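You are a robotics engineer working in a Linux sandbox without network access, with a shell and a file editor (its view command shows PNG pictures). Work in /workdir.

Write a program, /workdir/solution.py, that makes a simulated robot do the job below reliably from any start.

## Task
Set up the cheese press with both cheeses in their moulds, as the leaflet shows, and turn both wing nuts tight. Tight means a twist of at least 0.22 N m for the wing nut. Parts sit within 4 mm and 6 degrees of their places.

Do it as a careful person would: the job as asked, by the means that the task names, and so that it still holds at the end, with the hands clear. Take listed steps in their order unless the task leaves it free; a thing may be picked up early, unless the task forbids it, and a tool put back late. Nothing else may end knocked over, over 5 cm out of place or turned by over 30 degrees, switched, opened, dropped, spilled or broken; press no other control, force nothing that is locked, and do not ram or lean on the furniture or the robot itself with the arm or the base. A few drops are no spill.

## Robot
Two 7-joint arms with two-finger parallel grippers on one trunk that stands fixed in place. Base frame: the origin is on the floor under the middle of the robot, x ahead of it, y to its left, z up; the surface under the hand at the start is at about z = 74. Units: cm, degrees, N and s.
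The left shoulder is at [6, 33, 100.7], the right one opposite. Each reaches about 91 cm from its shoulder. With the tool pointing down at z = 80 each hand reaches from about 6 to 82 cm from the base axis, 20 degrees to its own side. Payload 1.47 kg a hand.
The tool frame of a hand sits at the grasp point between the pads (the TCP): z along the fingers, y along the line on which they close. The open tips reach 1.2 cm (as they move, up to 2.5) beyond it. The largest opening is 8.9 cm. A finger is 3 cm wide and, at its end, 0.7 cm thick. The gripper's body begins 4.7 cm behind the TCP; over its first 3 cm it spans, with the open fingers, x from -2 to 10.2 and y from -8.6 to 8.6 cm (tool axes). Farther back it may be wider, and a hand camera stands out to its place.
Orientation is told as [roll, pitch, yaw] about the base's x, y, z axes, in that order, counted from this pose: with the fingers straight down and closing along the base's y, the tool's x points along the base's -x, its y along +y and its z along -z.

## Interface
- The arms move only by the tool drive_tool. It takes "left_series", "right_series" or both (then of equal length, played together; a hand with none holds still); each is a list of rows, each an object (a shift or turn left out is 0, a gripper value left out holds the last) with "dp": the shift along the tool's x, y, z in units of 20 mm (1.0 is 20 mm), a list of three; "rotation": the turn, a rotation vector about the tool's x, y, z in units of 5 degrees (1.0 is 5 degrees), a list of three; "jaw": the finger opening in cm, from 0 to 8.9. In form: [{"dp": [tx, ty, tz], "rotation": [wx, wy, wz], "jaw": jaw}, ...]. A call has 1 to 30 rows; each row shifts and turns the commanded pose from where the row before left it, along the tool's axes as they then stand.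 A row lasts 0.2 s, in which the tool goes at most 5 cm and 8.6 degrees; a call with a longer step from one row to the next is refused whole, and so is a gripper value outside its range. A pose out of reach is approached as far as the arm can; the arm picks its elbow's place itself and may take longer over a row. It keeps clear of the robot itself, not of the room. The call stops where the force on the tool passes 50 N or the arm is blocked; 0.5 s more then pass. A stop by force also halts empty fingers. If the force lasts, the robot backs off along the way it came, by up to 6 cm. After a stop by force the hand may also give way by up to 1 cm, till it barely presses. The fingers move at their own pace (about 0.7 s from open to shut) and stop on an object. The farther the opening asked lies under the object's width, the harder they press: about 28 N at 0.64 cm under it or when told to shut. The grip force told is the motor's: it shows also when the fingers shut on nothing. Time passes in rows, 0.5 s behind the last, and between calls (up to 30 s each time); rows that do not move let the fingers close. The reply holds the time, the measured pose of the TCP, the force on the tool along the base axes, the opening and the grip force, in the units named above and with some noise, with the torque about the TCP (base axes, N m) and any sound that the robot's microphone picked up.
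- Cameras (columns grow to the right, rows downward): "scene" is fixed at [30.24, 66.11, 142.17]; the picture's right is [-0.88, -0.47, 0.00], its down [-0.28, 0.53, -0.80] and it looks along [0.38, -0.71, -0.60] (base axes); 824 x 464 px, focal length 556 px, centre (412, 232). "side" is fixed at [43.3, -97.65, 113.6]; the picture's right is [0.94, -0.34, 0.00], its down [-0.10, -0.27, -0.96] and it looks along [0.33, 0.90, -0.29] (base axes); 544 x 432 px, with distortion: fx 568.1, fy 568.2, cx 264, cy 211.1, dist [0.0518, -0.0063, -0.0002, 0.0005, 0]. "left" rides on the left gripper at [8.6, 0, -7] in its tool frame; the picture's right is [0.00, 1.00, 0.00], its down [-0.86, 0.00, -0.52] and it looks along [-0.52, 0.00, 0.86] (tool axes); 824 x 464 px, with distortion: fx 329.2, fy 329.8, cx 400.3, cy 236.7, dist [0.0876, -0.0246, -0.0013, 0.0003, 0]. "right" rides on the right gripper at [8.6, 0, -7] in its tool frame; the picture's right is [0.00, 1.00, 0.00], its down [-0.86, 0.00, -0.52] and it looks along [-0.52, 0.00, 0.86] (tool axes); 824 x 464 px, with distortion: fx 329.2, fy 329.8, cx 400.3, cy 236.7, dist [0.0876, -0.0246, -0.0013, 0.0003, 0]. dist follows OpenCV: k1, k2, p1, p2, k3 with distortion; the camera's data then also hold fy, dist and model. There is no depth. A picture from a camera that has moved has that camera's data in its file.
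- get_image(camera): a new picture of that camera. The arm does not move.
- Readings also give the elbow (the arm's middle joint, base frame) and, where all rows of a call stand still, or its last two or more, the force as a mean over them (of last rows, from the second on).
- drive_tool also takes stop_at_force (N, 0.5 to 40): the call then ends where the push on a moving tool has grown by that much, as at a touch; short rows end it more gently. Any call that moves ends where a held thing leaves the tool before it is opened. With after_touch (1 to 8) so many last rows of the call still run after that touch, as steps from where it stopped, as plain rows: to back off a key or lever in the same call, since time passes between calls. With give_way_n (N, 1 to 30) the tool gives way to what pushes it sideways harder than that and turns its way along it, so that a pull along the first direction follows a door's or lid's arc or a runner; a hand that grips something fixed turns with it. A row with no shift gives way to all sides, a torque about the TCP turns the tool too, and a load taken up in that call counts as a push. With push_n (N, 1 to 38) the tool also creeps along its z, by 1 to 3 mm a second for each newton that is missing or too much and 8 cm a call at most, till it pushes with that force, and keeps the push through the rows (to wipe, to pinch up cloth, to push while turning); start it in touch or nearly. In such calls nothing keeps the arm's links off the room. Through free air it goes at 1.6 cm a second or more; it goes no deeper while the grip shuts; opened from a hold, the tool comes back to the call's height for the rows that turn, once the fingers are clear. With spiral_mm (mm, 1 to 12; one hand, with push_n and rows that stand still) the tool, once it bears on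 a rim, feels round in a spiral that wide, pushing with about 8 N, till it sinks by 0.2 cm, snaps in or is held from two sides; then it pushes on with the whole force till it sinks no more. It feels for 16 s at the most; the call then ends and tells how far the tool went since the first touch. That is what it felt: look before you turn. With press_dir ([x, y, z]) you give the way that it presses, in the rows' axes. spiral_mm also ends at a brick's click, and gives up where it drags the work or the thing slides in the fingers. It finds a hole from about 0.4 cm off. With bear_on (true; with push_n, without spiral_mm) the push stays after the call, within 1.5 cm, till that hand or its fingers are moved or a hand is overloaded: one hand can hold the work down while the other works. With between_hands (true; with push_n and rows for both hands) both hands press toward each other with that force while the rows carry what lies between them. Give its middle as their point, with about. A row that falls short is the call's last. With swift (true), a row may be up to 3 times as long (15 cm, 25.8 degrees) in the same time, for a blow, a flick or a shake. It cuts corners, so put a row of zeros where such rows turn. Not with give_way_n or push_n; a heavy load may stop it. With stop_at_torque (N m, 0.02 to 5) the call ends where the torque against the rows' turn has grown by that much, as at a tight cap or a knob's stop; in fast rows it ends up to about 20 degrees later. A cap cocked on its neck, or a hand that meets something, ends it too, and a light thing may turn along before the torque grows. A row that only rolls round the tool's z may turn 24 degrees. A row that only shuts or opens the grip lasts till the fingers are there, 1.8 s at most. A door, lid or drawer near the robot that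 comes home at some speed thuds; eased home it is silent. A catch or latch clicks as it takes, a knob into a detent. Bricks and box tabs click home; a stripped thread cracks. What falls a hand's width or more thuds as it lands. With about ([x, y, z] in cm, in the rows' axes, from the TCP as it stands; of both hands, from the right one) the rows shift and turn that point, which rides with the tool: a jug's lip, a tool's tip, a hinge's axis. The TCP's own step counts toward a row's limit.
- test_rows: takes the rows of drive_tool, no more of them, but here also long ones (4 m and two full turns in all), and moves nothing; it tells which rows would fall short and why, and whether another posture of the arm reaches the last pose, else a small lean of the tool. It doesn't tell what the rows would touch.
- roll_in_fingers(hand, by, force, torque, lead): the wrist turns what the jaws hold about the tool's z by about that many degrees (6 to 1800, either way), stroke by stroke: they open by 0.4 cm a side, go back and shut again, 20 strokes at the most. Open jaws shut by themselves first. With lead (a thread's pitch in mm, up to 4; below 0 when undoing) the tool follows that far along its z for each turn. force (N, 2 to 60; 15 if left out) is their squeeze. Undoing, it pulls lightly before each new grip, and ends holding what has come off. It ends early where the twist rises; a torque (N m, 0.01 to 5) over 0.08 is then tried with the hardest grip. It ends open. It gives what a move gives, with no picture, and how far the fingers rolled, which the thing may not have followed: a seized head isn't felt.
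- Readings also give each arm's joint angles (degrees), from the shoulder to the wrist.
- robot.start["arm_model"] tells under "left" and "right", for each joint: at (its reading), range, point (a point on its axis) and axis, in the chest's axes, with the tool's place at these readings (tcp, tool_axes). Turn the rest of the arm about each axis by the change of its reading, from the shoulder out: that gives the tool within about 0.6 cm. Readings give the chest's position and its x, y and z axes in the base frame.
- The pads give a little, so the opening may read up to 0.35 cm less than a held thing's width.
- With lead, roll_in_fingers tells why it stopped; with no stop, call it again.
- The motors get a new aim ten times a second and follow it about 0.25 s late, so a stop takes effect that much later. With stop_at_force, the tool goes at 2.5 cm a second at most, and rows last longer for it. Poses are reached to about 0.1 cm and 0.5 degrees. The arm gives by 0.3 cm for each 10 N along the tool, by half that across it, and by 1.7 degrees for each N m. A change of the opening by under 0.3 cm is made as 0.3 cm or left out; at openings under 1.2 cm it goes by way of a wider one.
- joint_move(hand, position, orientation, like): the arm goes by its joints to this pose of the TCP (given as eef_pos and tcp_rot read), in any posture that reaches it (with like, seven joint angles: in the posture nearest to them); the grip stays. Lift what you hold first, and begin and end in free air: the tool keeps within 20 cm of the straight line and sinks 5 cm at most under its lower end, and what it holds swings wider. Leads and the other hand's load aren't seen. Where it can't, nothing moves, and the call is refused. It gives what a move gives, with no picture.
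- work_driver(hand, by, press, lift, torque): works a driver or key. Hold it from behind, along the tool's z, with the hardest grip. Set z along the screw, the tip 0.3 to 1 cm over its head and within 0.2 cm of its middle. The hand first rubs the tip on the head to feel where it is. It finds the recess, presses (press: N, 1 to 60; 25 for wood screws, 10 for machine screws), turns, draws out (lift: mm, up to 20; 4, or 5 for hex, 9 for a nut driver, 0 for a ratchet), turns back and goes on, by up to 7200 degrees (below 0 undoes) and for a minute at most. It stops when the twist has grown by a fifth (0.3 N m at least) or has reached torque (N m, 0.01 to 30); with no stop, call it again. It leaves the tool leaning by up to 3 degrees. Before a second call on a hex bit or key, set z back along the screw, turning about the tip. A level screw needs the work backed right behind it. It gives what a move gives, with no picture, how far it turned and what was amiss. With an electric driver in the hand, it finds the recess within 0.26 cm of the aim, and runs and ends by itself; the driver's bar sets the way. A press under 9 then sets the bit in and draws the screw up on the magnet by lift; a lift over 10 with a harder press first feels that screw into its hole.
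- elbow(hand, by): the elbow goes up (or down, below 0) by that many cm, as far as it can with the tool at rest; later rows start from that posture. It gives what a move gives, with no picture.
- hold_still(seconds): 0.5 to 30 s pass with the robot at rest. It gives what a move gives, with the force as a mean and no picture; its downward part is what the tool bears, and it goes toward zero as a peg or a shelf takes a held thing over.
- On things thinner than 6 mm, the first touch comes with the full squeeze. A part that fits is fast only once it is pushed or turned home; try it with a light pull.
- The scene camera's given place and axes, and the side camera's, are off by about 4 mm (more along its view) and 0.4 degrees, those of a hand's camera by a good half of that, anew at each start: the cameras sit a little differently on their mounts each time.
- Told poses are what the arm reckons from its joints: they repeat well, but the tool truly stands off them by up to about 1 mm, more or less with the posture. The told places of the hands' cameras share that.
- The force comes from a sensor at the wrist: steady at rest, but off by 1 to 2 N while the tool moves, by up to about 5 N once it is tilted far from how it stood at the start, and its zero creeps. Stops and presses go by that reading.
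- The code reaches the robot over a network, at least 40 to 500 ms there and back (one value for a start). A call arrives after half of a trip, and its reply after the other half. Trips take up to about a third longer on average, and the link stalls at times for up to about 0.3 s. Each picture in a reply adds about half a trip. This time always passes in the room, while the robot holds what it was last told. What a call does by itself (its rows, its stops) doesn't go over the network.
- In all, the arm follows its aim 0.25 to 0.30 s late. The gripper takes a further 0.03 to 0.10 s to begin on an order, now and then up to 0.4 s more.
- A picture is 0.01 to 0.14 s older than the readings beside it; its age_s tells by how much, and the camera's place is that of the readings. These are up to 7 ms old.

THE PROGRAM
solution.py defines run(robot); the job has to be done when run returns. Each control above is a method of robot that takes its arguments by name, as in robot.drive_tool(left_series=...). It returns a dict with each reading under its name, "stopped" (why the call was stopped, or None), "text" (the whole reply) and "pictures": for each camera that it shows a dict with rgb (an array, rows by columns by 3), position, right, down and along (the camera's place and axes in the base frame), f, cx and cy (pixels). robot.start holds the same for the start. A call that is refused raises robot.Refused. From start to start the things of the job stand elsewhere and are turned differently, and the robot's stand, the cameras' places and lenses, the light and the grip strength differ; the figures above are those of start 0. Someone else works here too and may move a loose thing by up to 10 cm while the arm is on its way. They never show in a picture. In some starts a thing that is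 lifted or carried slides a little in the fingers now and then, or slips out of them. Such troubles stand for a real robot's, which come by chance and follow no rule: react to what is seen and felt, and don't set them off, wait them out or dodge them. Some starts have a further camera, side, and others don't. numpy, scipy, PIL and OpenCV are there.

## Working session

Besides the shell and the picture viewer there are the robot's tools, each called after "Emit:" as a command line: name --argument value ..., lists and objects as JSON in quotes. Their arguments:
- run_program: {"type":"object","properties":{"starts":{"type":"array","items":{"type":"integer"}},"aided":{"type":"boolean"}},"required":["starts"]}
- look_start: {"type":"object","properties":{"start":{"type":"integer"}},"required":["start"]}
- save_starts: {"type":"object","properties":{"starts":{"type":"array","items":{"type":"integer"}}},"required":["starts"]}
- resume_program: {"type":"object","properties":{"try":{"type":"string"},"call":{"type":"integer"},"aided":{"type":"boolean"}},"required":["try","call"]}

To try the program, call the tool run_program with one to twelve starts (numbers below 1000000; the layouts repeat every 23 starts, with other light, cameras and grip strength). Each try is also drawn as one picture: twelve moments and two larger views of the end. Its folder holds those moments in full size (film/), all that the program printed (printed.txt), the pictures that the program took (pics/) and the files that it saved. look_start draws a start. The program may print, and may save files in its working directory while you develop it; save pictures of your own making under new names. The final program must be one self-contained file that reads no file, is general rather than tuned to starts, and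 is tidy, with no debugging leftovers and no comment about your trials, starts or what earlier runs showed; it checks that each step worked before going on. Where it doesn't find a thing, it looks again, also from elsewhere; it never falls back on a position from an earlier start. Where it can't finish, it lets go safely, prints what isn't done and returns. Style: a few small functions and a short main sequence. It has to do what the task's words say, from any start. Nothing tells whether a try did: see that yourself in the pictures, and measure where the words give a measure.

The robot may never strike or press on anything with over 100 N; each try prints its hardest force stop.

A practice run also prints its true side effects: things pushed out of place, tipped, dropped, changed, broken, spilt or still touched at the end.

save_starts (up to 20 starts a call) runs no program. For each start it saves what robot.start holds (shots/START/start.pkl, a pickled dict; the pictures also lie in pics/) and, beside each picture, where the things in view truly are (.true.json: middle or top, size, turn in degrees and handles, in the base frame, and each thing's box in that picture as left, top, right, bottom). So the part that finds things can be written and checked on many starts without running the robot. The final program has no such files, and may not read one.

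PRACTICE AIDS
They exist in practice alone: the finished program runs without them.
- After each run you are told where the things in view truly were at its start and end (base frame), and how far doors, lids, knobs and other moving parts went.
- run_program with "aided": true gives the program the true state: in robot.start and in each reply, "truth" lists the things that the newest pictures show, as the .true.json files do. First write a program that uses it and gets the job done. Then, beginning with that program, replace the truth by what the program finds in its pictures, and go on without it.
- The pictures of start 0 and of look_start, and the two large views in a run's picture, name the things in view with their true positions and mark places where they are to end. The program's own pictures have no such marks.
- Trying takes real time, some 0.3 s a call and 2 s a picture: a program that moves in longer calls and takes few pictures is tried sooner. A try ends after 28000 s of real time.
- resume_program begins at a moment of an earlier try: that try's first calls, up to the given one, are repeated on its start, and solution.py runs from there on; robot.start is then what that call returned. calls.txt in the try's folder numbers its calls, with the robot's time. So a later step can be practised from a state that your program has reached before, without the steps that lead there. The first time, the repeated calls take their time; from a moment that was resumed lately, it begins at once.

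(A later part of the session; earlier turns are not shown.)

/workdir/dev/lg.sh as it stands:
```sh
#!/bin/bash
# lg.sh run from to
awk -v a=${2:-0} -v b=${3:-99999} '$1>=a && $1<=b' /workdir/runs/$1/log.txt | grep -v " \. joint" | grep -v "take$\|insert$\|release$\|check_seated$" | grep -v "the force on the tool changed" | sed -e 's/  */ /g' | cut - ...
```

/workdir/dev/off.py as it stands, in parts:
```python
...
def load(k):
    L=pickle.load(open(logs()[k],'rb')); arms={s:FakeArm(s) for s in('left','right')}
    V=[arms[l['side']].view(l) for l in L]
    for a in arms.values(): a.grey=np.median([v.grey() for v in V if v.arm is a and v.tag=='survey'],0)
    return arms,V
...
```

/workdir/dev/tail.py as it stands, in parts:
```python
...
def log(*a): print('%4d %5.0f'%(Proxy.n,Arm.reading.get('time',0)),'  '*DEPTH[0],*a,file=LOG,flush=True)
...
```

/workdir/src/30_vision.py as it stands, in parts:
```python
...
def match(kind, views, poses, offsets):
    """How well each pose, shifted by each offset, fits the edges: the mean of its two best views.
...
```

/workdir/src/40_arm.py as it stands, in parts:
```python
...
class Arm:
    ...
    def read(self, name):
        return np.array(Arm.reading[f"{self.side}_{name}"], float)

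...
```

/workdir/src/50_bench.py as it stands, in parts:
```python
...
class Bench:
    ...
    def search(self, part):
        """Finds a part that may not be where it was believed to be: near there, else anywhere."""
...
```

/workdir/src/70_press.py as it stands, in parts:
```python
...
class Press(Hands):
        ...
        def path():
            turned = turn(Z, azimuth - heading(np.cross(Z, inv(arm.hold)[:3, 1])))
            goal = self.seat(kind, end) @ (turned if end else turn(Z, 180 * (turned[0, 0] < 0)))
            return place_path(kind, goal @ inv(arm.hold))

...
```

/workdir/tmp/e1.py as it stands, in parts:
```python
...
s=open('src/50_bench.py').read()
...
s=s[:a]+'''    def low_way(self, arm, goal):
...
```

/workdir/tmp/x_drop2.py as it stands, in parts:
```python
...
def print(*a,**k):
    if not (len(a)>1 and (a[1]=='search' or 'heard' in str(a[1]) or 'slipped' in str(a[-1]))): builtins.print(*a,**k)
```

Emit:
run_program --starts '[400,401,402,403,404,405,406,407,408,409]' --aided true

```text
start 400: the program ran to its end; ended at 1078 s after 475 calls; force stops 0; side effects: none; picture: runs/034_start400/film.png
truly, at the start (base frame, cm): press bed middle [63.6, -8.9, 82.4], turned -89.0 degrees; drain board middle [46.4, -10.2, 76.8], turned 72.0 degrees; cheese mould middle [65.9, 9.5, 77.7], turned -172.0 degrees; small round cheese middle [58.3, 12.0, 76.7], turned -89.0 degrees; follower middle [69.3, -28.9, 77.3], turned -89.0 degrees; cheese mould middle [74.6, 22.1, 77.7], turned 178.0 degrees; small round cheese middle [57.6, 27.6, 76.7], turned 98.0 degrees; follower middle [59.8, -29.0, 77.3], turned -89.0 degrees; press bar middle [61.7, -43.1, 75.7], turned 173.0 degrees; wing nut middle [40.3, 14.9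, 74.9], turned 179.0 degrees; wing nut middle [45.3, -24.2, 75.8], turned -112.0 degrees; cheese press parts board middle [60.1, -9.0, 74.4], turned -89.0 degrees
truly, at the end (base frame, cm): press bed middle [63.5, -8.9, 82.4], turned -89.0 degrees; drain board middle [63.6, -8.9, 79.5], turned 91.0 degrees; cheese mould middle [63.7, -13.6, 81.4], turned 173.0 degrees; small round cheese middle [63.6, -4.1, 80.4], turned -93.0 degrees; follower middle [63.7, -13.7, 84.6], turned -105.0 degrees; cheese mould middle [63.6, -4.1, 81.4], turned -107.0 degrees; small round cheese middle [63.7, -13.7, 80.4], turned 132.0 degrees; follower middle [63.6, -4.0, 84.6], turned -76.0 degrees; press bar middle [63.6, -8.9, 87.8], turned -90.0 degrees; wing nut middle [63.4, 2.7, 89.8], turned 129.0 degrees; wing nut middle [63.6, -20.5, 89.8], turned 94.0 degrees
calls 475 sim 1077.4 real 1521

start 401: the program ran to its end; ended at 1181 s after 491 calls; force stops 0; side effects: none; picture: runs/034_start401/film.png
truly, at the start (base frame, cm): press bed middle [63.1, -0.1, 82.4], turned -90.0 degrees; drain board middle [47.8, 27.3, 76.8], turned -79.0 degrees; cheese mould middle [68.5, 20.9, 77.7], turned -90.0 degrees; small round cheese middle [58.0, 20.8, 76.7], turned -90.0 degrees; follower middle [71.1, -18.6, 77.3], turned -62.0 degrees; cheese mould middle [74.0, 38.3, 77.7], turned -68.0 degrees; small round cheese middle [65.8, 35.1, 76.7], turned 178.0 degrees; follower middle [59.2, -20.1, 77.3], turned -90.0 degrees; press bar middle [64.3, -34.5, 75.7], turned -163.0 degrees; wing nut middle [41.3, -9.7, 74.9], turned 135.0 degrees; wing nut middle [42.8, -22.0, 75.8], turned -31.0 degrees; cheese press parts board middle [59.6,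 -0.1, 74.4], turned -90.0 degrees
truly, at the end (base frame, cm): press bed middle [63.1, -0.1, 82.4], turned -90.0 degrees; drain board middle [63.1, -0.2, 79.5], turned -89.0 degrees; cheese mould middle [63.2, -5.0, 81.4], turned -135.0 degrees; small round cheese middle [63.2, -5.0, 80.4], turned -105.0 degrees; follower middle [63.3, -5.0, 84.6], turned -76.0 degrees; cheese mould middle [63.1, 4.6, 81.4], turned -4.0 degrees; small round cheese middle [63.1, 4.6, 80.4], turned -154.0 degrees; follower middle [63.2, 4.6, 84.6], turned -89.0 degrees; press bar middle [63.1, -0.2, 87.8], turned -90.0 degrees; wing nut middle [63.0, 11.5, 89.8], turned 129.0 degrees; wing nut middle [63.1, -11.7, 89.8], turned 97.0 degrees; sponge middle [53.5, -65.5, 89.6]; coffee bean beaker middle [39.0, -75.0, 92.0], turned 90.0 degrees
32 trouble take the drain board is not where it was
32 search drain board
calls 491 sim 1181.0 real 1652

start 402: the program ran to its end; ended at 995 s after 468 calls; force stops 0; side effects: none; picture: runs/034_start402/film.png
truly, at the start (base frame, cm): press bed middle [61.1, -3.6, 82.4], turned -84.0 degrees; drain board middle [44.3, -6.5, 76.8], turned 120.0 degrees; cheese mould middle [72.7, 16.0, 77.7], turned 136.0 degrees; small round cheese middle [59.0, 16.5, 76.7], turned -90.0 degrees; follower middle [69.5, -24.5, 77.3], turned -90.0 degrees; cheese mould middle [75.5, 26.5, 77.7], turned -49.0 degrees; small round cheese middle [61.0, 32.3, 76.7], turned -54.0 degrees; follower middle [61.6, -25.4, 77.3], turned -160.0 degrees; press bar middle [67.1, -37.6, 75.7], turned 165.0 degrees; wing nut middle [45.6, 9.2, 75.8], turned -119.0 degrees; wing nut middle [46.3, -22.8, 75.8], turned -104.0 degrees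; cheese press parts board middle [60.5, -4.5, 74.4], turned -90.0 degrees
truly, at the end (base frame, cm): press bed middle [61.1, -3.6, 82.4], turned -84.0 degrees; drain board middle [61.1, -3.6, 79.5], turned 96.0 degrees; cheese mould middle [61.7, -8.4, 81.4], turned 80.0 degrees; small round cheese middle [60.7, 1.2, 80.4], turned -40.0 degrees; follower middle [61.8, -8.4, 84.6], turned -97.0 degrees; cheese mould middle [60.7, 1.1, 81.4], turned 17.0 degrees; small round cheese middle [61.8, -8.4, 80.4], turned -74.0 degrees; follower middle [60.8, 1.1, 84.6], turned -138.0 degrees; press bar middle [61.2, -3.6, 87.8], turned -84.0 degrees; wing nut middle [59.9, 7.9, 89.8], turned 125.0 degrees; wing nut middle [62.4, -15.1, 89.8], turned 98.0 degrees; sponge middle [53.5, -70.5, 89.6]; coffee bean beaker middle [39.0, -80.0, 92.0], turned 90.0 degrees
calls 468 sim 994.8 real 1457

start 403: the program ran to its end; ended at 2354 s after 1056 calls; force stops 0; side effects: none; picture: runs/034_start403/film.png
truly, at the start (base frame, cm): press bed middle [64.0, -4.5, 82.4], turned -90.0 degrees; drain board middle [47.1, 5.7, 76.8], turned -174.0 degrees; cheese mould middle [68.4, 14.1, 77.7], turned 1.0 degrees; small round cheese middle [59.0, 16.5, 76.7], turned -90.0 degrees; follower middle [71.3, -25.5, 77.3], turned -70.0 degrees; cheese mould middle [67.5, 34.0, 77.7], turned 137.0 degrees; small round cheese middle [78.3, 26.6, 76.5], turned 168.0 degrees; follower middle [57.6, -22.8, 77.3], turned 71.0 degrees; press bar middle [60.5, -34.5, 75.7], turned 0.0 degrees; wing nut middle [42.5, 19.8, 74.9], turned 12.0 degrees; wing nut middle [40.7, -21.7, 74.9], turned -14.0 degrees; cheese press parts board middle [60.5, -4.5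, 74.4], turned -90.0 degrees
truly, at the end (base frame, cm): press bed middle [64.0, -4.5, 82.4], turned -90.0 degrees; drain board middle [64.0, -4.5, 79.5], turned -90.0 degrees; cheese mould middle [64.1, 0.3, 81.4], turned 122.0 degrees; small round cheese middle [64.1, -9.2, 80.4], turned -44.0 degrees; follower middle [64.0, -9.2, 84.6], turned -75.0 degrees; cheese mould middle [64.1, -9.2, 81.4], turned -1.0 degrees; small round cheese middle [64.0, 0.3, 80.4], turned 167.0 degrees; follower middle [64.1, 0.3, 84.6], turned 70.0 degrees; press bar middle [63.9, -4.5, 88.2], turned 90.0 degrees; wing nut middle [64.0, 7.1, 89.4], turned -131.0 degrees; wing nut middle [60.5, -19.9, 75.8], turned -11.0 degrees; sponge middle [53.5, -70.5, 89.6]; coffee bean beaker middle [39.0, -80.0, 92.0], turned 90.0 degrees
98 heard: thud
98 trouble insert the mould slipped out of the fingers
98 search mould
245 trouble set_down the wing nut slipped out of the fingers
245 search wing nut
314 trouble start_thread the wing nut has not taken the thread
335 trouble insert the wing nut is not seen in the fingers
596 trouble tighten a wing nut turns on without coming tight
622 trouble tighten a wing nut turns on without coming tight
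648 trouble tighten a wing nut turns on without coming tight
667 trouble turn_down the wing nut is not seen on its rod
667 search bed
692 trouble turn_down the wing nut is not seen on its rod
692 search bed
717 trouble turn_down the wing nut is not seen on its rod
717 search bed
742 trouble turn_down the wing nut is not seen on its rod
742 search bed
766 trouble turn_down the wing nut is not seen on its rod
766 search bed
790 trouble turn_down the wing nut is not seen on its rod
790 search bed
814 trouble turn_down the wing nut is not seen on its rod
814 search bed
838 trouble turn_down the wing nut is not seen on its rod
838 search bed
862 trouble turn_down the wing nut is not seen on its rod
862 search bed
886 trouble turn_down the wing nut is not seen on its rod
886 search bed
910 trouble turn_down the wing nut is not seen on its rod
910 search bed
934 trouble turn_down the wing nut is not seen on its rod
934 search bed
958 trouble turn_down the wing nut is not seen on its rod
958 search bed
982 trouble turn_down the wing nut is not seen on its rod
982 search bed
1006 trouble turn_down the wing nut is not seen on its rod
1006 search bed
1030 trouble turn_down the wing nut is not seen on its rod
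1030 search bed
1054 trouble turn_down the wing nut is not seen on its rod
Stopped because the wing nut is not seen on its rod. Not done: tightening the wing nuts.
calls 1056 sim 2354.0 real 3099

start 404: the program ran to its end; ended at 1168 s after 485 calls; force stops 0; side effects: none; picture: runs/034_start404/film.png
truly, at the start (base frame, cm): press bed middle [69.0, 0.5, 82.4], turned -90.0 degrees; drain board middle [51.3, 6.5, 76.8], turned 89.0 degrees; cheese mould middle [74.5, 21.5, 77.7], turned -90.0 degrees; small round cheese middle [64.0, 21.5, 76.7], turned -90.0 degrees; follower middle [74.5, -19.5, 77.3], turned -90.0 degrees; cheese mould middle [72.7, 35.1, 77.7], turned -48.0 degrees; small round cheese middle [81.2, 37.1, 76.7], turned -2.0 degrees; follower middle [66.0, -18.1, 77.3], turned 175.0 degrees; press bar middle [74.1, -29.3, 75.7], turned -10.0 degrees; wing nut middle [46.3, 18.8, 74.9], turned -124.0 degrees; wing nut middle [53.4, -23.8, 75.8], turned 82.0 degrees
truly, at the end (base frame, cm): press bed middle [69.0, 0.5, 82.4], turned -90.0 degrees; drain board middle [69.1, 0.5, 79.5], turned 90.0 degrees; cheese mould middle [69.0, 5.2, 81.4], turned -3.0 degrees; small round cheese middle [69.2, -4.4, 80.4], turned -101.0 degrees; follower middle [69.3, -4.3, 84.6], turned -105.0 degrees; cheese mould middle [69.2, -4.3, 81.4], turned -124.0 degrees; small round cheese middle [69.2, 5.2, 80.4], turned -4.0 degrees; follower middle [69.0, 5.3, 84.6], turned -172.0 degrees; press bar middle [69.1, 0.5, 87.8], turned 90.0 degrees; wing nut middle [69.0, 12.1, 89.8], turned 137.0 degrees; wing nut middle [69.0, -11.1, 89.8], turned 90.0 degrees; sponge middle [58.5, -65.5, 89.6]; coffee bean beaker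 middle [44.0, -75.0, 92.0], turned 90.0 degrees
calls 485 sim 1167.7 real 1640

start 405: the program ran to its end; ended at 2087 s after 975 calls; force stops 0; side effects: cp mould1 on the floor; picture: runs/034_start405/film.png
truly, at the start (base frame, cm): press bed middle [67.1, -3.4, 82.4], turned -103.0 degrees; drain board middle [43.8, -13.2, 76.8], turned 166.0 degrees; cheese mould middle [69.5, 16.5, 77.7], turned -90.0 degrees; small round cheese middle [59.0, 16.5, 76.7], turned -90.0 degrees; follower middle [69.5, -24.5, 77.3], turned -90.0 degrees; cheese mould middle [77.0, 30.2, 77.7], turned -142.0 degrees; small round cheese middle [61.4, 28.6, 76.7], turned -177.0 degrees; follower middle [58.3, -22.5, 77.3], turned 94.0 degrees; press bar middle [59.3, -42.6, 75.7], turned 103.0 degrees; wing nut middle [51.9, 2.8, 75.8], turned 148.0 degrees; wing nut middle [48.5, -2.8, 75.8], turned -179.0 degrees; cheese press parts board middle [60.5, -4.5, 74.4], turned -90.0 degrees
truly, at the end (base frame, cm): press bed middle [67.1, -3.4, 82.4], turned -103.0 degrees; drain board middle [67.2, -3.3, 79.5], turned 77.0 degrees; cheese mould middle [66.1, -8.0, 81.4], turned -155.0 degrees; small round cheese middle [66.1, -8.0, 80.4], turned -59.0 degrees; follower middle [69.5, -24.5, 77.3], turned -90.0 degrees; cheese mould middle [25.2, -345.1, 2.9], turned 15.0 degrees; small round cheese middle [68.2, 1.4, 80.4], turned -159.0 degrees; follower middle [58.3, -22.5, 77.3], turned 94.0 degrees; press bar middle [59.3, -42.6, 75.7], turned 103.0 degrees; wing nut middle [52.1, 2.7, 75.8], turned 148.0 degrees; wing nut middle [48.8, -2.8, 75.8], turned -179.0 degrees; sponge middle [53.5, -70.5, 89.6]; coffee bean beaker middle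 [39.0, -80.0, 92.0], turned 90.0 degrees
120 trouble insert the mould slipped in the fingers
121 heard: thud, thud
121 trouble set_down the mould slipped out of the fingers
121 search mould
168 trouble inspect the mould is not where it was
168 search mould
229 trouble take the fingers did not close on the mould as they should
229 search mould
288 trouble search the mould can't be found
288 search mould
352 trouble inspect the mould is not where it was
352 search mould
412 trouble search the mould can't be found
412 search mould
472 trouble search the mould can't be found
472 search mould
501 trouble inspect the mould is not where it was
501 search mould
562 trouble search the mould can't be found
562 search mould
622 trouble search the mould can't be found
622 search mould
682 trouble search the mould can't be found
682 search mould
711 trouble inspect the mould is not where it was
711 search mould
772 trouble search the mould can't be found
772 search mould
801 trouble inspect the mould is not where it was
801 search mould
862 trouble search the mould can't be found
862 search mould
909 trouble inspect the mould is not where it was
909 search mould
955 trouble inspect the mould is not where it was
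955 search mould
968 trouble inspect it found no way there; nothing moved
974 trouble inspect it found no way there; nothing moved
Stopped because it found no way there; nothing moved. Not done: the left mould, the left follower, the right follower, the bar, the right wing nut, the left wing nut, tightening the wing nuts.
calls 975 sim 2087.0 real 2494

start 406: the program ran to its end; ended at 802 s after 325 calls; force stops 0; side effects: none; picture: runs/034_start406/film.png
truly, at the start (base frame, cm): press bed middle [69.0, -9.5, 82.4], turned -90.0 degrees; drain board middle [53.5, -13.2, 76.8], turned 97.0 degrees; cheese mould middle [74.5, 11.5, 77.7], turned -90.0 degrees; small round cheese middle [64.0, 11.5, 76.7], turned -90.0 degrees; follower middle [73.8, -28.3, 77.3], turned -49.0 degrees; cheese mould middle [81.8, 20.5, 77.7], turned 94.0 degrees; small round cheese middle [65.5, 19.2, 76.7], turned 80.0 degrees; follower middle [65.0, -29.5, 77.3], turned -90.0 degrees; press bar middle [69.1, -38.3, 75.7], turned 0.0 degrees; wing nut middle [47.9, 10.4, 75.0], turned 82.0 degrees; wing nut middle [44.8, -20.7, 74.9], turned -9.0 degrees; cheese press parts board middle [65.5, -9.5, 74.4], turned -90.0 degrees
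truly, at the end (base frame, cm): press bed middle [69.0, -9.5, 82.4], turned -90.0 degrees; drain board middle [69.0, -9.4, 79.5], turned 90.0 degrees; cheese mould middle [69.0, -14.2, 81.4], turned -141.0 degrees; small round cheese middle [69.1, -4.6, 80.4], turned -43.0 degrees; follower middle [69.0, -14.1, 84.6], turned -80.0 degrees; cheese mould middle [69.1, -4.6, 81.4], turned 128.0 degrees; small round cheese middle [69.0, -14.1, 80.4], turned 125.0 degrees; follower middle [69.1, -4.6, 84.6], turned -60.0 degrees; press bar middle [69.1, -9.5, 87.8], turned 90.0 degrees; wing nut middle [47.9, 10.4, 75.0], turned 82.0 degrees; wing nut middle [54.6, -27.7, 75.7], turned 66.0 degrees; cheese press parts board middle [65.5, -9.5, 74.4], turned -90.0 degrees; cheese press leaflet middle [93.1, -11.1, 87.3], turned -89.0 degrees
122 trouble insert the mould slipped out of the fingers
122 search mould
275 trouble take the wing nut slipped out of the fingers
275 search wing nut
299 trouble take the wing nut slipped out of the fingers
299 search wing nut
325 trouble set_down the wing nut slipped in the fingers
325 trouble set_down there is no room to set the wing nut down
325 trouble set_down there is no room to set the wing nut down
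325 trouble set_down there is no room to set the wing nut down
325 trouble set_down there is no room to set the wing nut down
325 trouble set_down there is no room to set the wing nut down
325 trouble set_down there is no room to set the wing nut down
325 trouble set_down there is no room to set the wing nut down
325 trouble set_down there is no room to set the wing nut down
325 trouble set_down there is no room to set the wing nut down
325 trouble set_down there is no room to set the wing nut down
325 trouble set_down there is no room to set the wing nut down
325 trouble set_down there is no room to set the wing nut down
325 trouble set_down there is no room to set the wing nut down
325 trouble set_down there is no room to set the wing nut down
325 trouble set_down there is no room to set the wing nut down
325 trouble set_down there is no room to set the wing nut down
325 trouble set_down there is no room to set the wing nut down
Stopped because there is no room to set the wing nut down. Not done: the right wing nut, the left wing nut, tightening the wing nuts.
325 trouble set_down there is no room to set the wing nut down
325 trouble set_down there is no room to set the wing nut down
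325 trouble set_down there is no room to set the wing nut down
The right hand is not clear because there is no room to set the wing nut down.
calls 325 sim 801.4 real 1309

start 407: the program ran to its end; ended at 1110 s after 501 calls; force stops 0; side effects: none; picture: runs/034_start407/film.png
truly, at the start (base frame, cm): press bed middle [69.0, -4.5, 82.4], turned -90.0 degrees; drain board middle [52.9, 1.4, 76.8], turned -64.0 degrees; cheese mould middle [72.5, 17.1, 77.7], turned 85.0 degrees; small round cheese middle [64.0, 16.5, 76.7], turned -90.0 degrees; follower middle [76.1, -24.7, 77.3], turned 3.0 degrees; cheese mould middle [64.4, 30.2, 77.7], turned 26.0 degrees; small round cheese middle [76.7, 33.6, 76.7], turned -80.0 degrees; follower middle [63.4, -23.5, 77.3], turned 43.0 degrees; press bar middle [71.6, -37.8, 75.7], turned 12.0 degrees; wing nut middle [50.9, 19.5, 75.8], turned 114.0 degrees; wing nut middle [45.3, -22.5, 74.9], turned 159.0 degrees; cheese press parts board middle [65.5, -4.5, 74.4], turned -90.0 degrees
truly, at the end (base frame, cm): press bed middle [69.0, -4.5, 82.4], turned -90.0 degrees; drain board middle [69.0, -4.4, 79.5], turned -90.0 degrees; cheese mould middle [69.1, 0.4, 81.4], turned 140.0 degrees; small round cheese middle [69.1, -9.2, 80.4], turned -135.0 degrees; follower middle [69.2, -9.2, 84.6], turned 3.0 degrees; cheese mould middle [69.1, -9.2, 81.4], turned -68.0 degrees; small round cheese middle [69.1, 0.5, 80.4], turned -94.0 degrees; follower middle [69.2, 0.5, 84.6], turned 58.0 degrees; press bar middle [69.0, -4.4, 87.8], turned 90.0 degrees; wing nut middle [69.0, 7.1, 89.8], turned 142.0 degrees; wing nut middle [69.0, -16.1, 89.8], turned 94.0 degrees
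48 trouble check_seated the drain board does not sit in its place
48 search drain board
81 trouble take the cheese is not where it was
81 search cheese
calls 501 sim 1110.3 real 1548

start 408: the program ran to its end; ended at 1181 s after 491 calls; force stops 0; side effects: none; picture: runs/034_start408/film.png
truly, at the start (base frame, cm): press bed middle [66.2, 0.8, 82.4], turned 104.0 degrees; drain board middle [46.1, -0.7, 76.8], turned 92.0 degrees; cheese mould middle [69.1, 21.5, 77.7], turned -91.0 degrees; small round cheese middle [58.6, 21.7, 76.7], turned -91.0 degrees; follower middle [68.5, -19.5, 77.3], turned -91.0 degrees; cheese mould middle [78.3, 30.9, 77.5], turned -89.0 degrees; small round cheese middle [61.4, 35.9, 76.7], turned 127.0 degrees; follower middle [59.0, -19.3, 77.3], turned -91.0 degrees; press bar middle [66.5, -33.4, 75.7], turned -148.0 degrees; wing nut middle [41.2, 22.8, 74.9], turned 130.0 degrees; wing nut middle [41.4, -12.8, 74.9], turned -13.0 degrees; cheese press parts board middle [59.8, 0.7, 74.4], turned -91.0 degrees
truly, at the end (base frame, cm): press bed middle [66.2, 0.8, 82.4], turned 104.0 degrees; drain board middle [66.2, 0.7, 79.5], turned 104.0 degrees; cheese mould middle [67.3, -4.0, 81.4], turned -123.0 degrees; small round cheese middle [67.4, -4.0, 80.4], turned -92.0 degrees; follower middle [67.3, -4.0, 84.6], turned -89.0 degrees; cheese mould middle [65.1, 5.3, 81.4], turned -8.0 degrees; small round cheese middle [65.2, 5.3, 80.4], turned 114.0 degrees; follower middle [65.1, 5.3, 84.6], turned -91.0 degrees; press bar middle [66.1, 0.7, 87.8], turned -77.0 degrees; wing nut middle [63.5, 12.0, 89.8], turned 74.0 degrees; wing nut middle [68.9, -10.5, 89.8], turned -72.0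 degrees; sponge middle [53.5, -65.5, 89.6]; coffee bean beaker middle [39.0, -75.0, 92.0], turned 90.0 degrees
calls 491 sim 1181.2 real 1606

start 409: the program ran to its end; ended at 1222 s after 524 calls; force stops 0; side effects: none; picture: runs/034_start409/film.png
truly, at the start (base frame, cm): press bed middle [64.0, 5.5, 82.4], turned -90.0 degrees; drain board middle [45.7, 2.1, 76.8], turned -151.0 degrees; cheese mould middle [68.3, 23.9, 77.7], turned 95.0 degrees; small round cheese middle [59.0, 26.5, 76.7], turned -90.0 degrees; follower middle [68.2, -14.1, 77.3], turned 159.0 degrees; cheese mould middle [70.5, 42.9, 77.7], turned 45.0 degrees; small round cheese middle [68.1, 31.7, 76.7], turned 4.0 degrees; follower middle [59.8, -16.4, 77.3], turned -178.0 degrees; press bar middle [59.1, -28.7, 75.7], turned 180.0 degrees; wing nut middle [52.7, 43.6, 75.8], turned -80.0 degrees; wing nut middle [46.0, -18.9, 75.8], turned -114.0 degrees; cheese press parts board middle [60.5, 5.5, 74.4], turned -90.0 degrees
truly, at the end (base frame, cm): press bed middle [64.0, 5.5, 82.4], turned -90.0 degrees; drain board middle [64.0, 5.5, 79.5], turned -90.0 degrees; cheese mould middle [64.1, 10.4, 81.4], turned -134.0 degrees; small round cheese middle [64.0, 0.7, 80.4], turned -62.0 degrees; follower middle [64.2, 0.7, 84.6], turned 143.0 degrees; cheese mould middle [64.1, 0.7, 81.4], turned -44.0 degrees; small round cheese middle [64.1, 10.3, 80.4], turned 48.0 degrees; follower middle [64.1, 10.4, 84.6], turned -162.0 degrees; press bar middle [64.1, 5.6, 87.8], turned -90.0 degrees; wing nut middle [64.0, 17.1, 89.8], turned -68.0 degrees; wing nut middle [64.0, -6.1, 89.8], turned -89.0 degrees; sponge middle [53.5, -60.5, 89.6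]; coffee bean beaker middle [39.0, -70.0, 92.0], turned 90.0 degrees
52 trouble take the cheese is not where it was
52 search cheese
192 trouble insert the bar slipped out of the fingers
192 search bar
calls 524 sim 1222.0 real 1706
```

```bash
cd /workdir; cp -r src tmp/bak/src_034; echo 403; bash dev/lg.sh 034_start403 280 400 | grep -v "roll " | head -70
```

```text
403
 283 623 refit wing nut [42.14 -7.04 75.37] y27.0 t10.7 s0.69 err [-0.36 -0.15 0.95] yaw -1.0 tilt 166
 287 630 set_down
 291 640 feel left 1.05 wing nut [48.65 -4.51 75.94] y33.7 t0.2 s0.69 err [-0.15 -0.11 0.94] yaw -1.3 tilt 177
 293 643 plan ('right', array([48.65, -4.51, 74.9 ]), (5, 0, 315))
 299 652 refit wing nut [48.69 -4.45 75.91] y34.5 t2.7 s0.72 err [-0.06 -0.02 1.01] yaw -1.5 tilt 180
 307 666 refit wing nut [ 61.51 -18.61 91.97] y48.2 t0.0 s0.57 err [-0.09 -0.01 0.97] yaw -0.8 tilt 177
 307 666 refit bar [64.08 -4.51 87. ] y90.0 t0.0 s0.81 err [-0.02 0.09 0. ] yaw 0.0 tilt 0
 307 666 refit bed [63.87 -4.42 74.9 ] y90.7 t0.0 s0.52 err [-0.13 0.08 0.05] yaw 0.7 tilt 0
 310 672 feel left 1.07 wing nut [ 64.09 -16.03 89.92] y48.7 t0.0 s0.57 err [-0.11 -0.03 1.02] yaw -0.3 tilt 177
 311 672 . drive r {'push_n': 8, 'spiral_mm': 4} [63.73, -16.32, 92.04] gap 1.8 27.9 F [0.4, 0.2, 1.9] T [-0.02, -0.05, -0.01] stopped in row 3 (right hand): it sank and 
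 311 677 start_thread
 314 684 feel left 0.22 wing nut [ 63.92 -16.17 89.85] y-11.5 t1.1 s0.57 err [-0.2 0.15 0.95] yaw -17.5 tilt 177
 314 684 TROUBLE in start_thread the wing nut has not taken the thread
 314 684 recover
 314 684 set_down
 319 697 feel left 0.97 wing nut [ 60.58 -28.48 75.87] y7.6 t0.3 s0.57 err [-0.12 0.03 0.87] yaw -17.4 tilt 178
 321 699 == wing nut -1
 321 699 plan ('right', array([ 60.58, -28.48, 74.9 ]), (5, 0, 315))
 327 709 refit wing nut [ 60.2 -28.6 74.9] y21.1 t0.0 s0.55 err [-0.5 -0.1 0. ] yaw -3.9 tilt 180
 335 723 refit wing nut [ 61.35 -18.89 91.96] y49.2 t0.0 s0.49 err [-0.55 -0.59 -0.04] yaw -0.8 tilt 179
 335 723 TROUBLE in insert the wing nut is not seen in the fingers
 335 723 recover
 335 723 set_down
 340 736 feel left 0.02 wing nut [ 56.59 -28.46 74.88] y5.0 t0.1 s0.49 err [-0.5 -0.06 -0.02] yaw -4.0 tilt 179
 342 739 == wing nut -1
 342 739 plan ('right', array([ 56.59, -28.46, 74.9 ]), (0, 0, 315))
 348 749 refit wing nut [ 56.98 -28.36 75.88] y9.0 t3.1 s0.70 err [-0.06 0.02 0.98] yaw -0.0 tilt 180
 356 761 refit wing nut [ 61.54 -18.71 91.99] y44.7 t0.0 s0.58 err [-0.16 -0.11 0.99] yaw -1.3 tilt 177
 356 761 refit bar [64.09 -4.39 87. ] y90.0 t0.0 s0.81 err [-0.01 0.01 0. ] yaw -0.0 tilt 0
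 356 761 refit bed [64.29 -4.38 74.9 ] y89.1 t0.0 s0.79 err [0.29 0.12 0.05] yaw -0.9 tilt 0
 359 767 feel left 1.03 wing nut [ 64.15 -15.97 89.88] y43.5 t0.2 s0.58 err [-0.15 -0.07 0.98] yaw -1.5 tilt 178
 360 767 . drive r {'push_n': 8, 'spiral_mm': 4} [63.8, -16.23, 91.92] gap 1.8 27.8 F [0.0, 0.1, 1.3] T [-0.01, -0.02, 0.01] stopped in row 3 (right hand): it sank and be
 360 772 start_thread
 363 778 feel left 0.97 wing nut [ 63.84 -16.02 89.03] y-16.9 t0.7 s0.58 err [-0.17 0.08 0.93] yaw -2.9 tilt 179
 366 781 == wing nut 1
 366 781 plan None
 366 781 inspect
 373 794 refit wing nut [42.24 20.95 74.89] y11.6 t87.3 s0.81 err [-0.03 -0.02 0.05] yaw -0.4 tilt 90
 373 794 shove
 381 816 plan None
 381 816 inspect
 388 829 refit wing nut [38.79 20.51 74.89] y-44.8 t89.2 s0.80 err [0.04 0.16 0.01] yaw -0.8 tilt 90
 395 843 refit wing nut [38.84 20.35 74.99] y-45.2 t92.3 s0.94 err [ 0.1 -0.01 0.04] yaw -1.2 tilt 90
 398 849 feel left 0.49 None
```

```bash
cd /workdir; echo 405; bash dev/lg.sh 034_start405 108 135 | head -30; sed -n '108,124p' runs/034_start405/calls.txt | cut -c1-200; echo 406; bash dev/lg.sh 034_start406 262 326 | head -50
```

```text
405
 109 272 refit mould [66.03 -7.98 78.6 ] y-57.3 t0.0 s0.88 err [-0.07 0.02 0. ] yaw 0.0 tilt 0
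 109 272 refit drain board [67.09 -3.29 77.6 ] y77.2 t0.0 s0.81 err [-0.11 0.01 0. ] yaw 0.2 tilt 0
 109 272 == mould 1
 109 272 plan ('left', array([76.9 , 30.21, 74.9 ]), (25, 0, 330))
 115 289 refit mould [76.91 30.17 74.9 ] y1.2 t0.0 s0.92 err [-0.09 -0.03 0. ] yaw 0.0 tilt 0
 120 298 . drive l {} [76.51, 30.13, 92.24] gap 0.24 3.3 F [-0.2, -0.3, 0.0] T [0.05, -0.03, 0.02] stopped in row 5 (left hand): the held thing left the tool; the command
 120 300 TROUBLE in insert the mould slipped in the fingers
 120 300 recover
 120 300 set_down
 121 300 heard: thud, thud
 121 303 TROUBLE in set_down the mould slipped out of the fingers
 121 303 recover
 121 303 search mould
 128 314 refit mould [76.95 30.21 87.66] y0.7 t0.1 s0.05 err [10.85 38.21 9.06] yaw 0.0 tilt 0
 128 314 candidate mould [78.78 21.33 77.8 ] y-46.8 t90.0 s0.20 err [10.63 27.41 -3.6 ] yaw 0.0 tilt 0
 128 314 candidate mould [83.67 24.06 75.98] y-28.1 t45.0 s0.13 err [16.64 30.32 -3.44] yaw 0.0 tilt 0
108 272.2 s drive_tool
109 272.4 s get_image
110 279.0 s drive_tool
111 280.2 s drive_tool
112 283.1 s joint_move
113 284.9 s drive_tool
114 288.9 s drive_tool
115 289.1 s get_image
116 290.6 s drive_tool
117 293.8 s drive_tool
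118 295.5 s drive_tool
119 297.6 s drive_tool
120 300.2 s drive_tool
121 303.4 s drive_tool
122 305.0 s drive_tool
123 307.9 s joint_move
124 308.1 s get_image
406
 263 665 refit wing nut [ 56.98 -28.84 75.79] y64.1 t87.7 s0.81 err [0.06 0.04 0.04] yaw 0.1 tilt 90
 269 676 refit wing nut [ 56.9 -28.92 75.86] y64.3 t91.9 s0.92 err [-0.03 -0.05 0.02] yaw 0.3 tilt 90
 272 683 feel left 0.40 None
 275 686 . drive r {} [58.97, -29.92, 81.28] gap 0.0 22.4 F [0.6, 0.6, 0.3] T [-0.12, 0.1, 0.0] stopped in row 5 (right hand): the held thing left the tool; the commanded
 275 688 TROUBLE in take the wing nut slipped out of the fingers
 275 688 recover
 275 688 search wing nut
 282 701 refit wing nut [ 56.24 -28.34 79.82] y87.3 t91.8 s0.15 err [ 2.24 -0.11 3.98] yaw 18.3 tilt 90
 282 701 candidate wing nut [ 56.37 -28.71 75.58] y-110.1 t91.4 s0.83 err [ 0.04 -0. -0.25] yaw 0.9 tilt 90
 282 701 == wing nut -1
 282 701 plan None
 282 701 inspect
 287 716 refit wing nut [ 56.35 -28.71 75.79] y-111.3 t88.8 s0.79 err [0.03 0.03 0.02] yaw -0.3 tilt 90
 293 731 refit wing nut [ 56.41 -28.82 75.84] y-110.3 t92.1 s0.90 err [ 0.08 -0.12 0. ] yaw 0.7 tilt 90
 296 738 feel left 0.41 None
 299 741 . drive r {} [54.22, -28.02, 81.19] gap 0.0 22.1 F [0.4, 0.2, 0.3] T [-0.06, 0.07, 0.0] stopped in row 5 (right hand): the held thing left the tool; the commande
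 299 743 TROUBLE in take the wing nut slipped out of the fingers
 299 743 recover
 299 743 search wing nut
 306 758 refit wing nut [ 55.83 -28.26 79.74] y-114.2 t92.1 s0.19 err [1.03 0.32 4. ] yaw 8.8 tilt 120
 306 758 candidate wing nut [ 54.63 -28.71 75.94] y-122.7 t117.3 s0.82 err [ 0.03 -0.03 -0.31] yaw 0.3 tilt 120
 306 758 == wing nut -1
 306 758 plan None
 306 758 inspect
 311 775 refit wing nut [ 54.6 -28.7 76.31] y-122.7 t118.7 s0.80 err [ 0.01 -0.03 0.03] yaw 0.3 tilt 120
 317 786 refit wing nut [ 54.58 -28.72 76.35] y-122.9 t121.2 s0.89 err [ 0.02 -0.06 0.03] yaw 0.1 tilt 120
 320 793 feel left 0.42 None
 323 798 set_down
 325 800 . drive r {} [53.39, -27.86, 83.95] gap 0.61 3.5 F [0.5, 0.5, 0.4] T [-0.1, 0.09, 0.0] stopped in row 5 (right hand): the held thing left the tool; the commanded
 325 801 TROUBLE in set_down the wing nut slipped in the fingers
 325 801 recover
 325 801 set_down
 325 801 TROUBLE in set_down there is no room to set the wing nut down
 325 801 recover
 325 801 set_down
 325 801 TROUBLE in set_down there is no room to set the wing nut down
 325 801 recover
 325 801 set_down
 325 801 TROUBLE in set_down there is no room to set the wing nut down
 325 801 recover
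 325 801 set_down
 325 801 TROUBLE in set_down there is no room to set the wing nut down
 325 801 recover
 325 801 set_down
 325 801 TROUBLE in set_down there is no room to set the wing nut down
 325 801 recover
 325 801 set_down
 325 801 TROUBLE in set_down there is no room to set the wing nut down
 325 801 recover
 325 801 set_down
```

```bash
cd /workdir; bash dev/lg.sh 034_start403 236 284 | grep -v "roll " | head -40; bash dev/lg.sh 034_start403 440 600 | grep -v "roll " | awk 'NR<14 || NR%8==0' | head -34; ls runs/034_start403/v0{25,26,27,28,29,30}*.jpg
```

```text
 236 520 refit wing nut [ 39.08 -17.9 74.97] y-31.1 t91.9 s0.92 err [0.05 0.08 0.04] yaw 0.9 tilt 90
 239 526 feel left 0.47 None
 242 530 set_down
 245 540 . drive r {} [47.7, -4.05, 84.86] gap 0.0 15.4 F [-0.1, 0.1, -0.4] T [-0.03, -0.07, 0.0] stopped in row 3 (right hand): the held thing left the tool; the command
 245 541 TROUBLE in set_down the wing nut slipped out of the fingers
 245 541 recover
 245 541 search wing nut
 252 551 refit wing nut [47.81 -4.04 82.12] y48.6 t30.9 s0.02 err [6.06 2.68 7.55] yaw 20.6 tilt 166
 252 551 candidate wing nut [42.24 -7.32 74.35] y35.3 t4.6 s0.57 err [-0.15 -0.35 -0.06] yaw 7.3 tilt 166
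 252 551 candidate wing nut [42.24 -7.32 74.35] y35.3 t4.6 s0.57 err [-0.15 -0.35 -0.06] yaw 7.3 tilt 166
 270 585 candidate wing nut [42.15 -7.15 75.32] y37.8 t6.0 s0.62 err [-0.27 -0.18 0.92] yaw 9.8 tilt 166
 270 585 == wing nut -1
 270 585 plan None
 270 585 inspect
 276 609 refit wing nut [42.08 -7.16 75.34] y28.2 t1.6 s0.78 err [-0.19 -0.17 0.94] yaw 0.2 tilt 166
 283 623 refit wing nut [42.14 -7.04 75.37] y27.0 t10.7 s0.69 err [-0.36 -0.15 0.95] yaw -1.0 tilt 166
 441 933 stroke l z 90.53 yaw 69 False [(90.5, 69.0), (89.7, 167.0), ([64.0, -4.4, 87.8], 0)]
 445 941 stroke l z 90.47 yaw -111 False [(90.5, -111.0), (89.7, 167.0), ([64.0, -4.4, 87.8], 0)]
 449 949 stroke l z 90.40 yaw 69 False [(90.4, 71.0), (89.7, 167.0), ([64.0, -4.4, 87.8], 0)]
 453 958 stroke l z 90.34 yaw -111 False [(90.3, -110.0), (89.7, 167.0), ([64.0, -4.4, 87.8], 0)]
 457 967 stroke l z 90.28 yaw 68 False [(90.3, 70.0), (89.7, 167.0), ([64.0, -4.4, 87.8], 0)]
 461 975 stroke l z 90.22 yaw -111 False [(90.2, -108.0), (89.7, 167.0), ([64.0, -4.4, 87.8], 0)]
 465 984 stroke l z 90.15 yaw 68 False [(90.1, 70.0), (89.7, 167.0), ([64.0, -4.4, 87.8], 0)]
 469 992 stroke l z 90.09 yaw -111 False [(90.1, -110.0), (89.7, 167.0), ([64.0, -4.4, 87.8], 0)]
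 473 1000 stroke l z 90.03 yaw 69 False [(90.0, 71.0), (89.7, 167.0), ([64.0, -4.4, 87.8], 0)]
 477 1008 stroke l z 89.97 yaw -111 False [(90.0, -110.0), (89.7, 167.0), ([64.0, -4.4, 87.8], 0)]
 482 1025 stroke l z 89.90 yaw 69 False [(89.9, 70.0), (89.7, 167.0), ([64.0, -4.4, 87.8], 0)]
 487 1042 stroke l z 89.84 yaw -111 False [(89.8, -109.0), (89.7, 167.0), ([64.0, -4.4, 87.8], 0)]
 488 1043 turned (np.False_, np.float64(0.7082149080391389))
 499 1062 stroke r z 90.53 yaw -71 False [(89.8, -109.0), (89.8, 103.0), ([64.0, -4.4, 87.8], 0)]
 531 1122 stroke r z 90.03 yaw -71 False [(89.8, -109.0), (89.8, 104.0), ([64.0, -4.5, 87.8], 0)]
 570 1246 stroke r z 89.53 yaw -71 False [(89.8, -109.0), (89.8, 103.0), ([64.0, -4.6, 87.8], 0)]
 596 1331 recover
runs/034_start403/v0276.jpg
runs/034_start403/v0283.jpg
runs/034_start403/v0299.jpg
runs/034_start403/v0307.jpgls: cannot access 'runs/034_start403/v025*.jpg': No such file or directory
ls: cannot access 'runs/034_start403/v026*.jpg': No such file or directory
```

View /workdir/runs/034_start405/film.png

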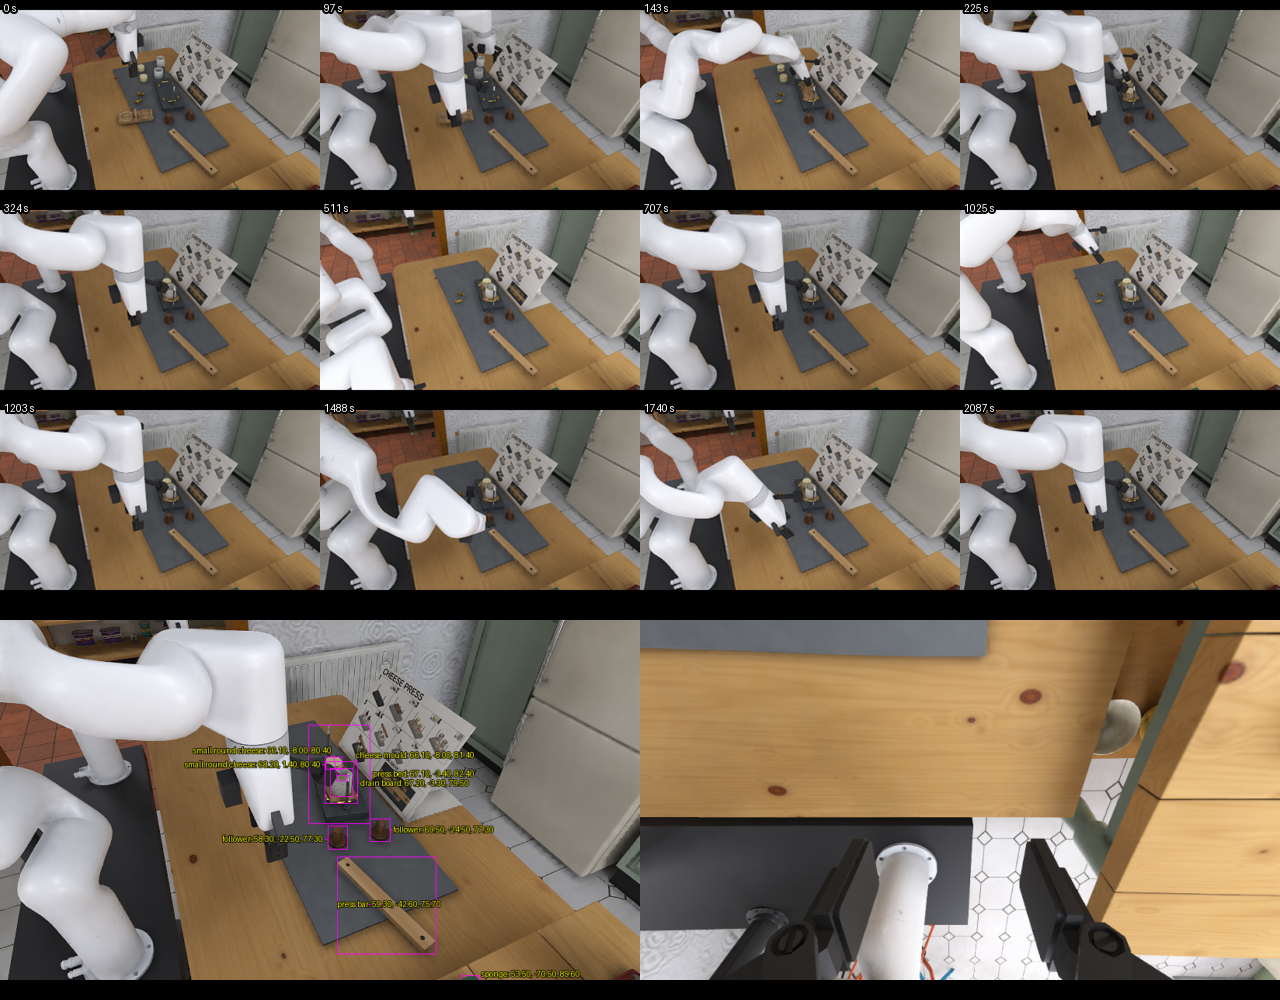

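```bash
cd /workdir; cat > tmp/q1.py <<'EOF'
import glob,pickle,re,numpy as np,os
np.set_printoptions(suppress=True,precision=1)
# outcome of falls against their height
rows=[]
for d in sorted(glob.glob('runs/0[23]*')):
    if not os.path.exists(d+'/log.txt'): continue
    L=open(d+'/log.txt').read().split('\n')
    for i,l in enumerate(L):
        m=re.search(r'FORCED DROP (\w+ ?\w*) \[(.*?)\]',l); z=None
        if m: kind=m[1].strip(); p=np.array(m[2].split(),float); z=p[2]-74.9; how='F'
        m=re.search(r'left the tool',l)
        if m and i+3<len(L):
            k=re.search(r'the (cheese|mould|follower|bar|drain board|wing nut) slipped',' '.join(L[i:i+4]))
            if k and 'FORCED' not in ' '.join(L[max(i-3,0):i]):
                kind=k[1]; p=np.array(eval(re.search(r'\[.*?\]',l[l.index('}'):])[0])); z=p[2]-74.9-{'mould':4.5,'cheese':3.7,'follower':5,'bar':3.2,'drain board':4.7,'wing nut':2.8}[kind]; how='N'
        if z is None: continue
        c=[x for x in L[i+1:i+14] if ('candidate' in x or 'refit' in x) and kind in x and float(re.search(r' s(\d\.\d+)',x)[1])>.6]
        if c:
            q=np.array(re.search(r'\[(.*?)\]',c[0])[1].split(),float); t=re.search(r'tilt (\d+)',c[0])
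            rows.append((kind,z,how,'%.0f/%s'%(np.linalg.norm((q-p)[:2]),t[1] if t else '?')))
        else: rows.append((kind,z,how,'far'))
for kind in ('mould','cheese','follower','bar','drain board','wing nut'):
    print(kind,' '.join('%s%.0f:%s'%(h,z,o) for k,z,h,o in sorted(rows) if k==kind))
EOF
python3 tmp/q1.py
cat > tmp/q2.py <<'EOF'
import glob,pickle,re,numpy as np,os
N={'cheese mould':'mould','small round cheese':'cheese','follower':'follower','press bar':'bar','drain board':'drain board','wing nut':'wing nut'}
for d in sorted(glob.glob('runs/02[478]*')+glob.glob('runs/03[14]*')):
    L=open(d+'/log.txt').read().split('\n'); V=pickle.load(open(d+'/views.pkl','rb'))
    for l in L:
        m=re.match(r'\s*(\d+).*in take the (.*) is not where it was',l)
        if not m: continue
        n=int(m[1]); kind=m[2]
        P=lambda v:[np.array(t['centre']) for t in v['truth'] if N.get(t['name'])==kind]
        first=[p for v in V if v['n']<=28 for p in P(v)]
        after=[p for v in V if n<=v['n']<=n+8 for p in P(v) if min(np.linalg.norm(p-q) for q in first)>1 and p[2]<78.5]
        if not after: print(d[5:],n,kind,'?'); continue
        new=after[0]; olds=[q for q in first if not any(np.linalg.norm(p-q)<.5 for v in V if n<=v['n']<=n+8 for p in P(v))]; old=min(olds,key=lambda q:np.linalg.norm(q-new))
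        lastold=max(v['n'] for v in V if any(np.linalg.norm(p-old)<.5 for p in P(v))); firstnew=min(v['n'] for v in V if any(np.linalg.norm(p-new)<.5 for p in P(v)))
        print(d[5:],kind,'noticed',n,'last seen at old',lastold,'first at new',firstnew,'moved %.1f'%np.linalg.norm(new-old))
EOF
python3 tmp/q2.py
```

```text
mould F4:far F5:far F6:far F6:1/0 N7:1/0 F9:far F9:14/180 F9:48/89 F9:16/90 F9:1/48 F9:far N10:2/0 F11:41/90 N13:far F16:far N16:1/0 N19:13/90 N20:4/0 N20:9/90 F20:16/90 F20:21/90 N20:15/90 F20:14/180 F20:32/90 F20:far F20:2/0
cheese N4:0/0 N4:0/0 N5:1/0 N5:1/0 F6:1/0 F6:9/180 N7:1/0 N7:1/0 F9:8/180 F9:0/0 F10:0/0 N11:3/0 F12:0/0 N13:1/0 N18:1/0 N19:1/0 F19:9/180 N20:0/0 F21:0/0 F21:19/90 F21:10/90 F21:8/180 F21:17/90 F21:1/0 F21:2/90 F21:24/90 F21:13/90 F21:1/0 F21:2/0 F21:4/90
follower N4:1/0 N4:1/0 F10:0/0 N11:1/0 F11:0/75 F11:0/0 N14:13/110 F19:3/110 F19:3/0 F19:7/110 F19:15/0 F19:14/0 F19:21/11 F19:far F19:32/0 F19:17/110 N20:1/0
bar N3:1/0 N10:1/0 N21:1/0 N21:2/0 N21:2/0 F21:0/0 F21:0/0 F21:far N21:1/0 N21:1/0
drain board N3:1/0 N4:1/0 F5:0/6 F5:0/7 F5:12/0 F7:far F7:far F7:22/9 F7:23/9 F9:23/9 F10:0/9 N12:1/5 F13:0/0 F19:0/9 F20:0/12 F20:0/19 F20:far F20:0/9 F20:1/22 F20:0/0 F20:0/15 F20:1/22 F20:1/9
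wing nut N-0:1/0 N-0:0/0 N-0:5/0 N-0:0/0 N-0:7/0 N0:1/0 N0:1/0 N0:1/0 N0:1/0 N0:1/0 N0:4/0 F2:3/120 N3:3/90 N3:2/0 N3:1/137 N3:1/0 N3:1/120 N4:3/90 N4:0/0 N4:0/0 N4:0/0 F5:3/90 N6:far N7:6/166 N7:12/120 F8:2/90 F9:0/0 F10:5/90 F10:5/90 F10:5/90 N12:11/90 F12:8/120 N13:0/0 N13:4/90 N13:6/90 F14:6/120 F15:0/0 F15:4/90 N16:2/90 N16:1/0 F16:6/90 F16:7/0 F16:5/120 F17:10/90 N17:0/0 N18:0/0 F18:19/90 F19:far N19:15/120 F19:16/90 N20:8/90 N21:17/0 N21:12/90 N21:12/90 F22:1/90 F22:16/90 N22:7/0 F22:far N22:7/120 N22:13/120 F23:5/90 F23:11/90 F23:21/120 F23:22/120 F23:12/90 F23:15/90 F23:9/90 F23:15/115 F23:13/0 F23:17/90 F23:17/90 F23:26/120 F23:13/90 F23:17/90 F23:20/90 F24:18/120 F24:23/90 N25:7/90
024_start16 bar noticed 184 last seen at old 178 first at new 184 moved 7.4
024_start24 cheese noticed 55 last seen at old 48 first at new 55 moved 8.6
024_start37 follower noticed 163 last seen at old 157 first at new 163 moved 5.1
024_start6 cheese noticed 55 last seen at old 48 first at new 55 moved 8.3
027_start106 cheese noticed 55 last seen at old 48 first at new 55 moved 8.6
027_start108 follower noticed 208 last seen at old 187 first at new 208 moved 4.3
027_start109 cheese noticed 55 last seen at old 48 first at new 55 moved 8.0
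028_start110 follower noticed 140 last seen at old 133 first at new 140 moved 7.3
028_start121 mould noticed 131 last seen at old 125 first at new 131 moved 6.5
031_start211 mould noticed 97 last seen at old 91 first at new 97 moved 8.6
031_start212 wing nut noticed 327 last seen at old 308 first at new 327 moved 4.8
031_start214 mould noticed 97 last seen at old 91 first at new 97 moved 8.9
031_start217 cheese noticed 53 last seen at old 47 first at new 53 moved 9.6
034_start401 drain board noticed 32 last seen at old 27 first at new 32 moved 6.2
034_start407 cheese noticed 81 last seen at old 74 first at new 81 moved 6.0
034_start409 cheese noticed 52 last seen at old 46 first at new 52 moved 7.1
```

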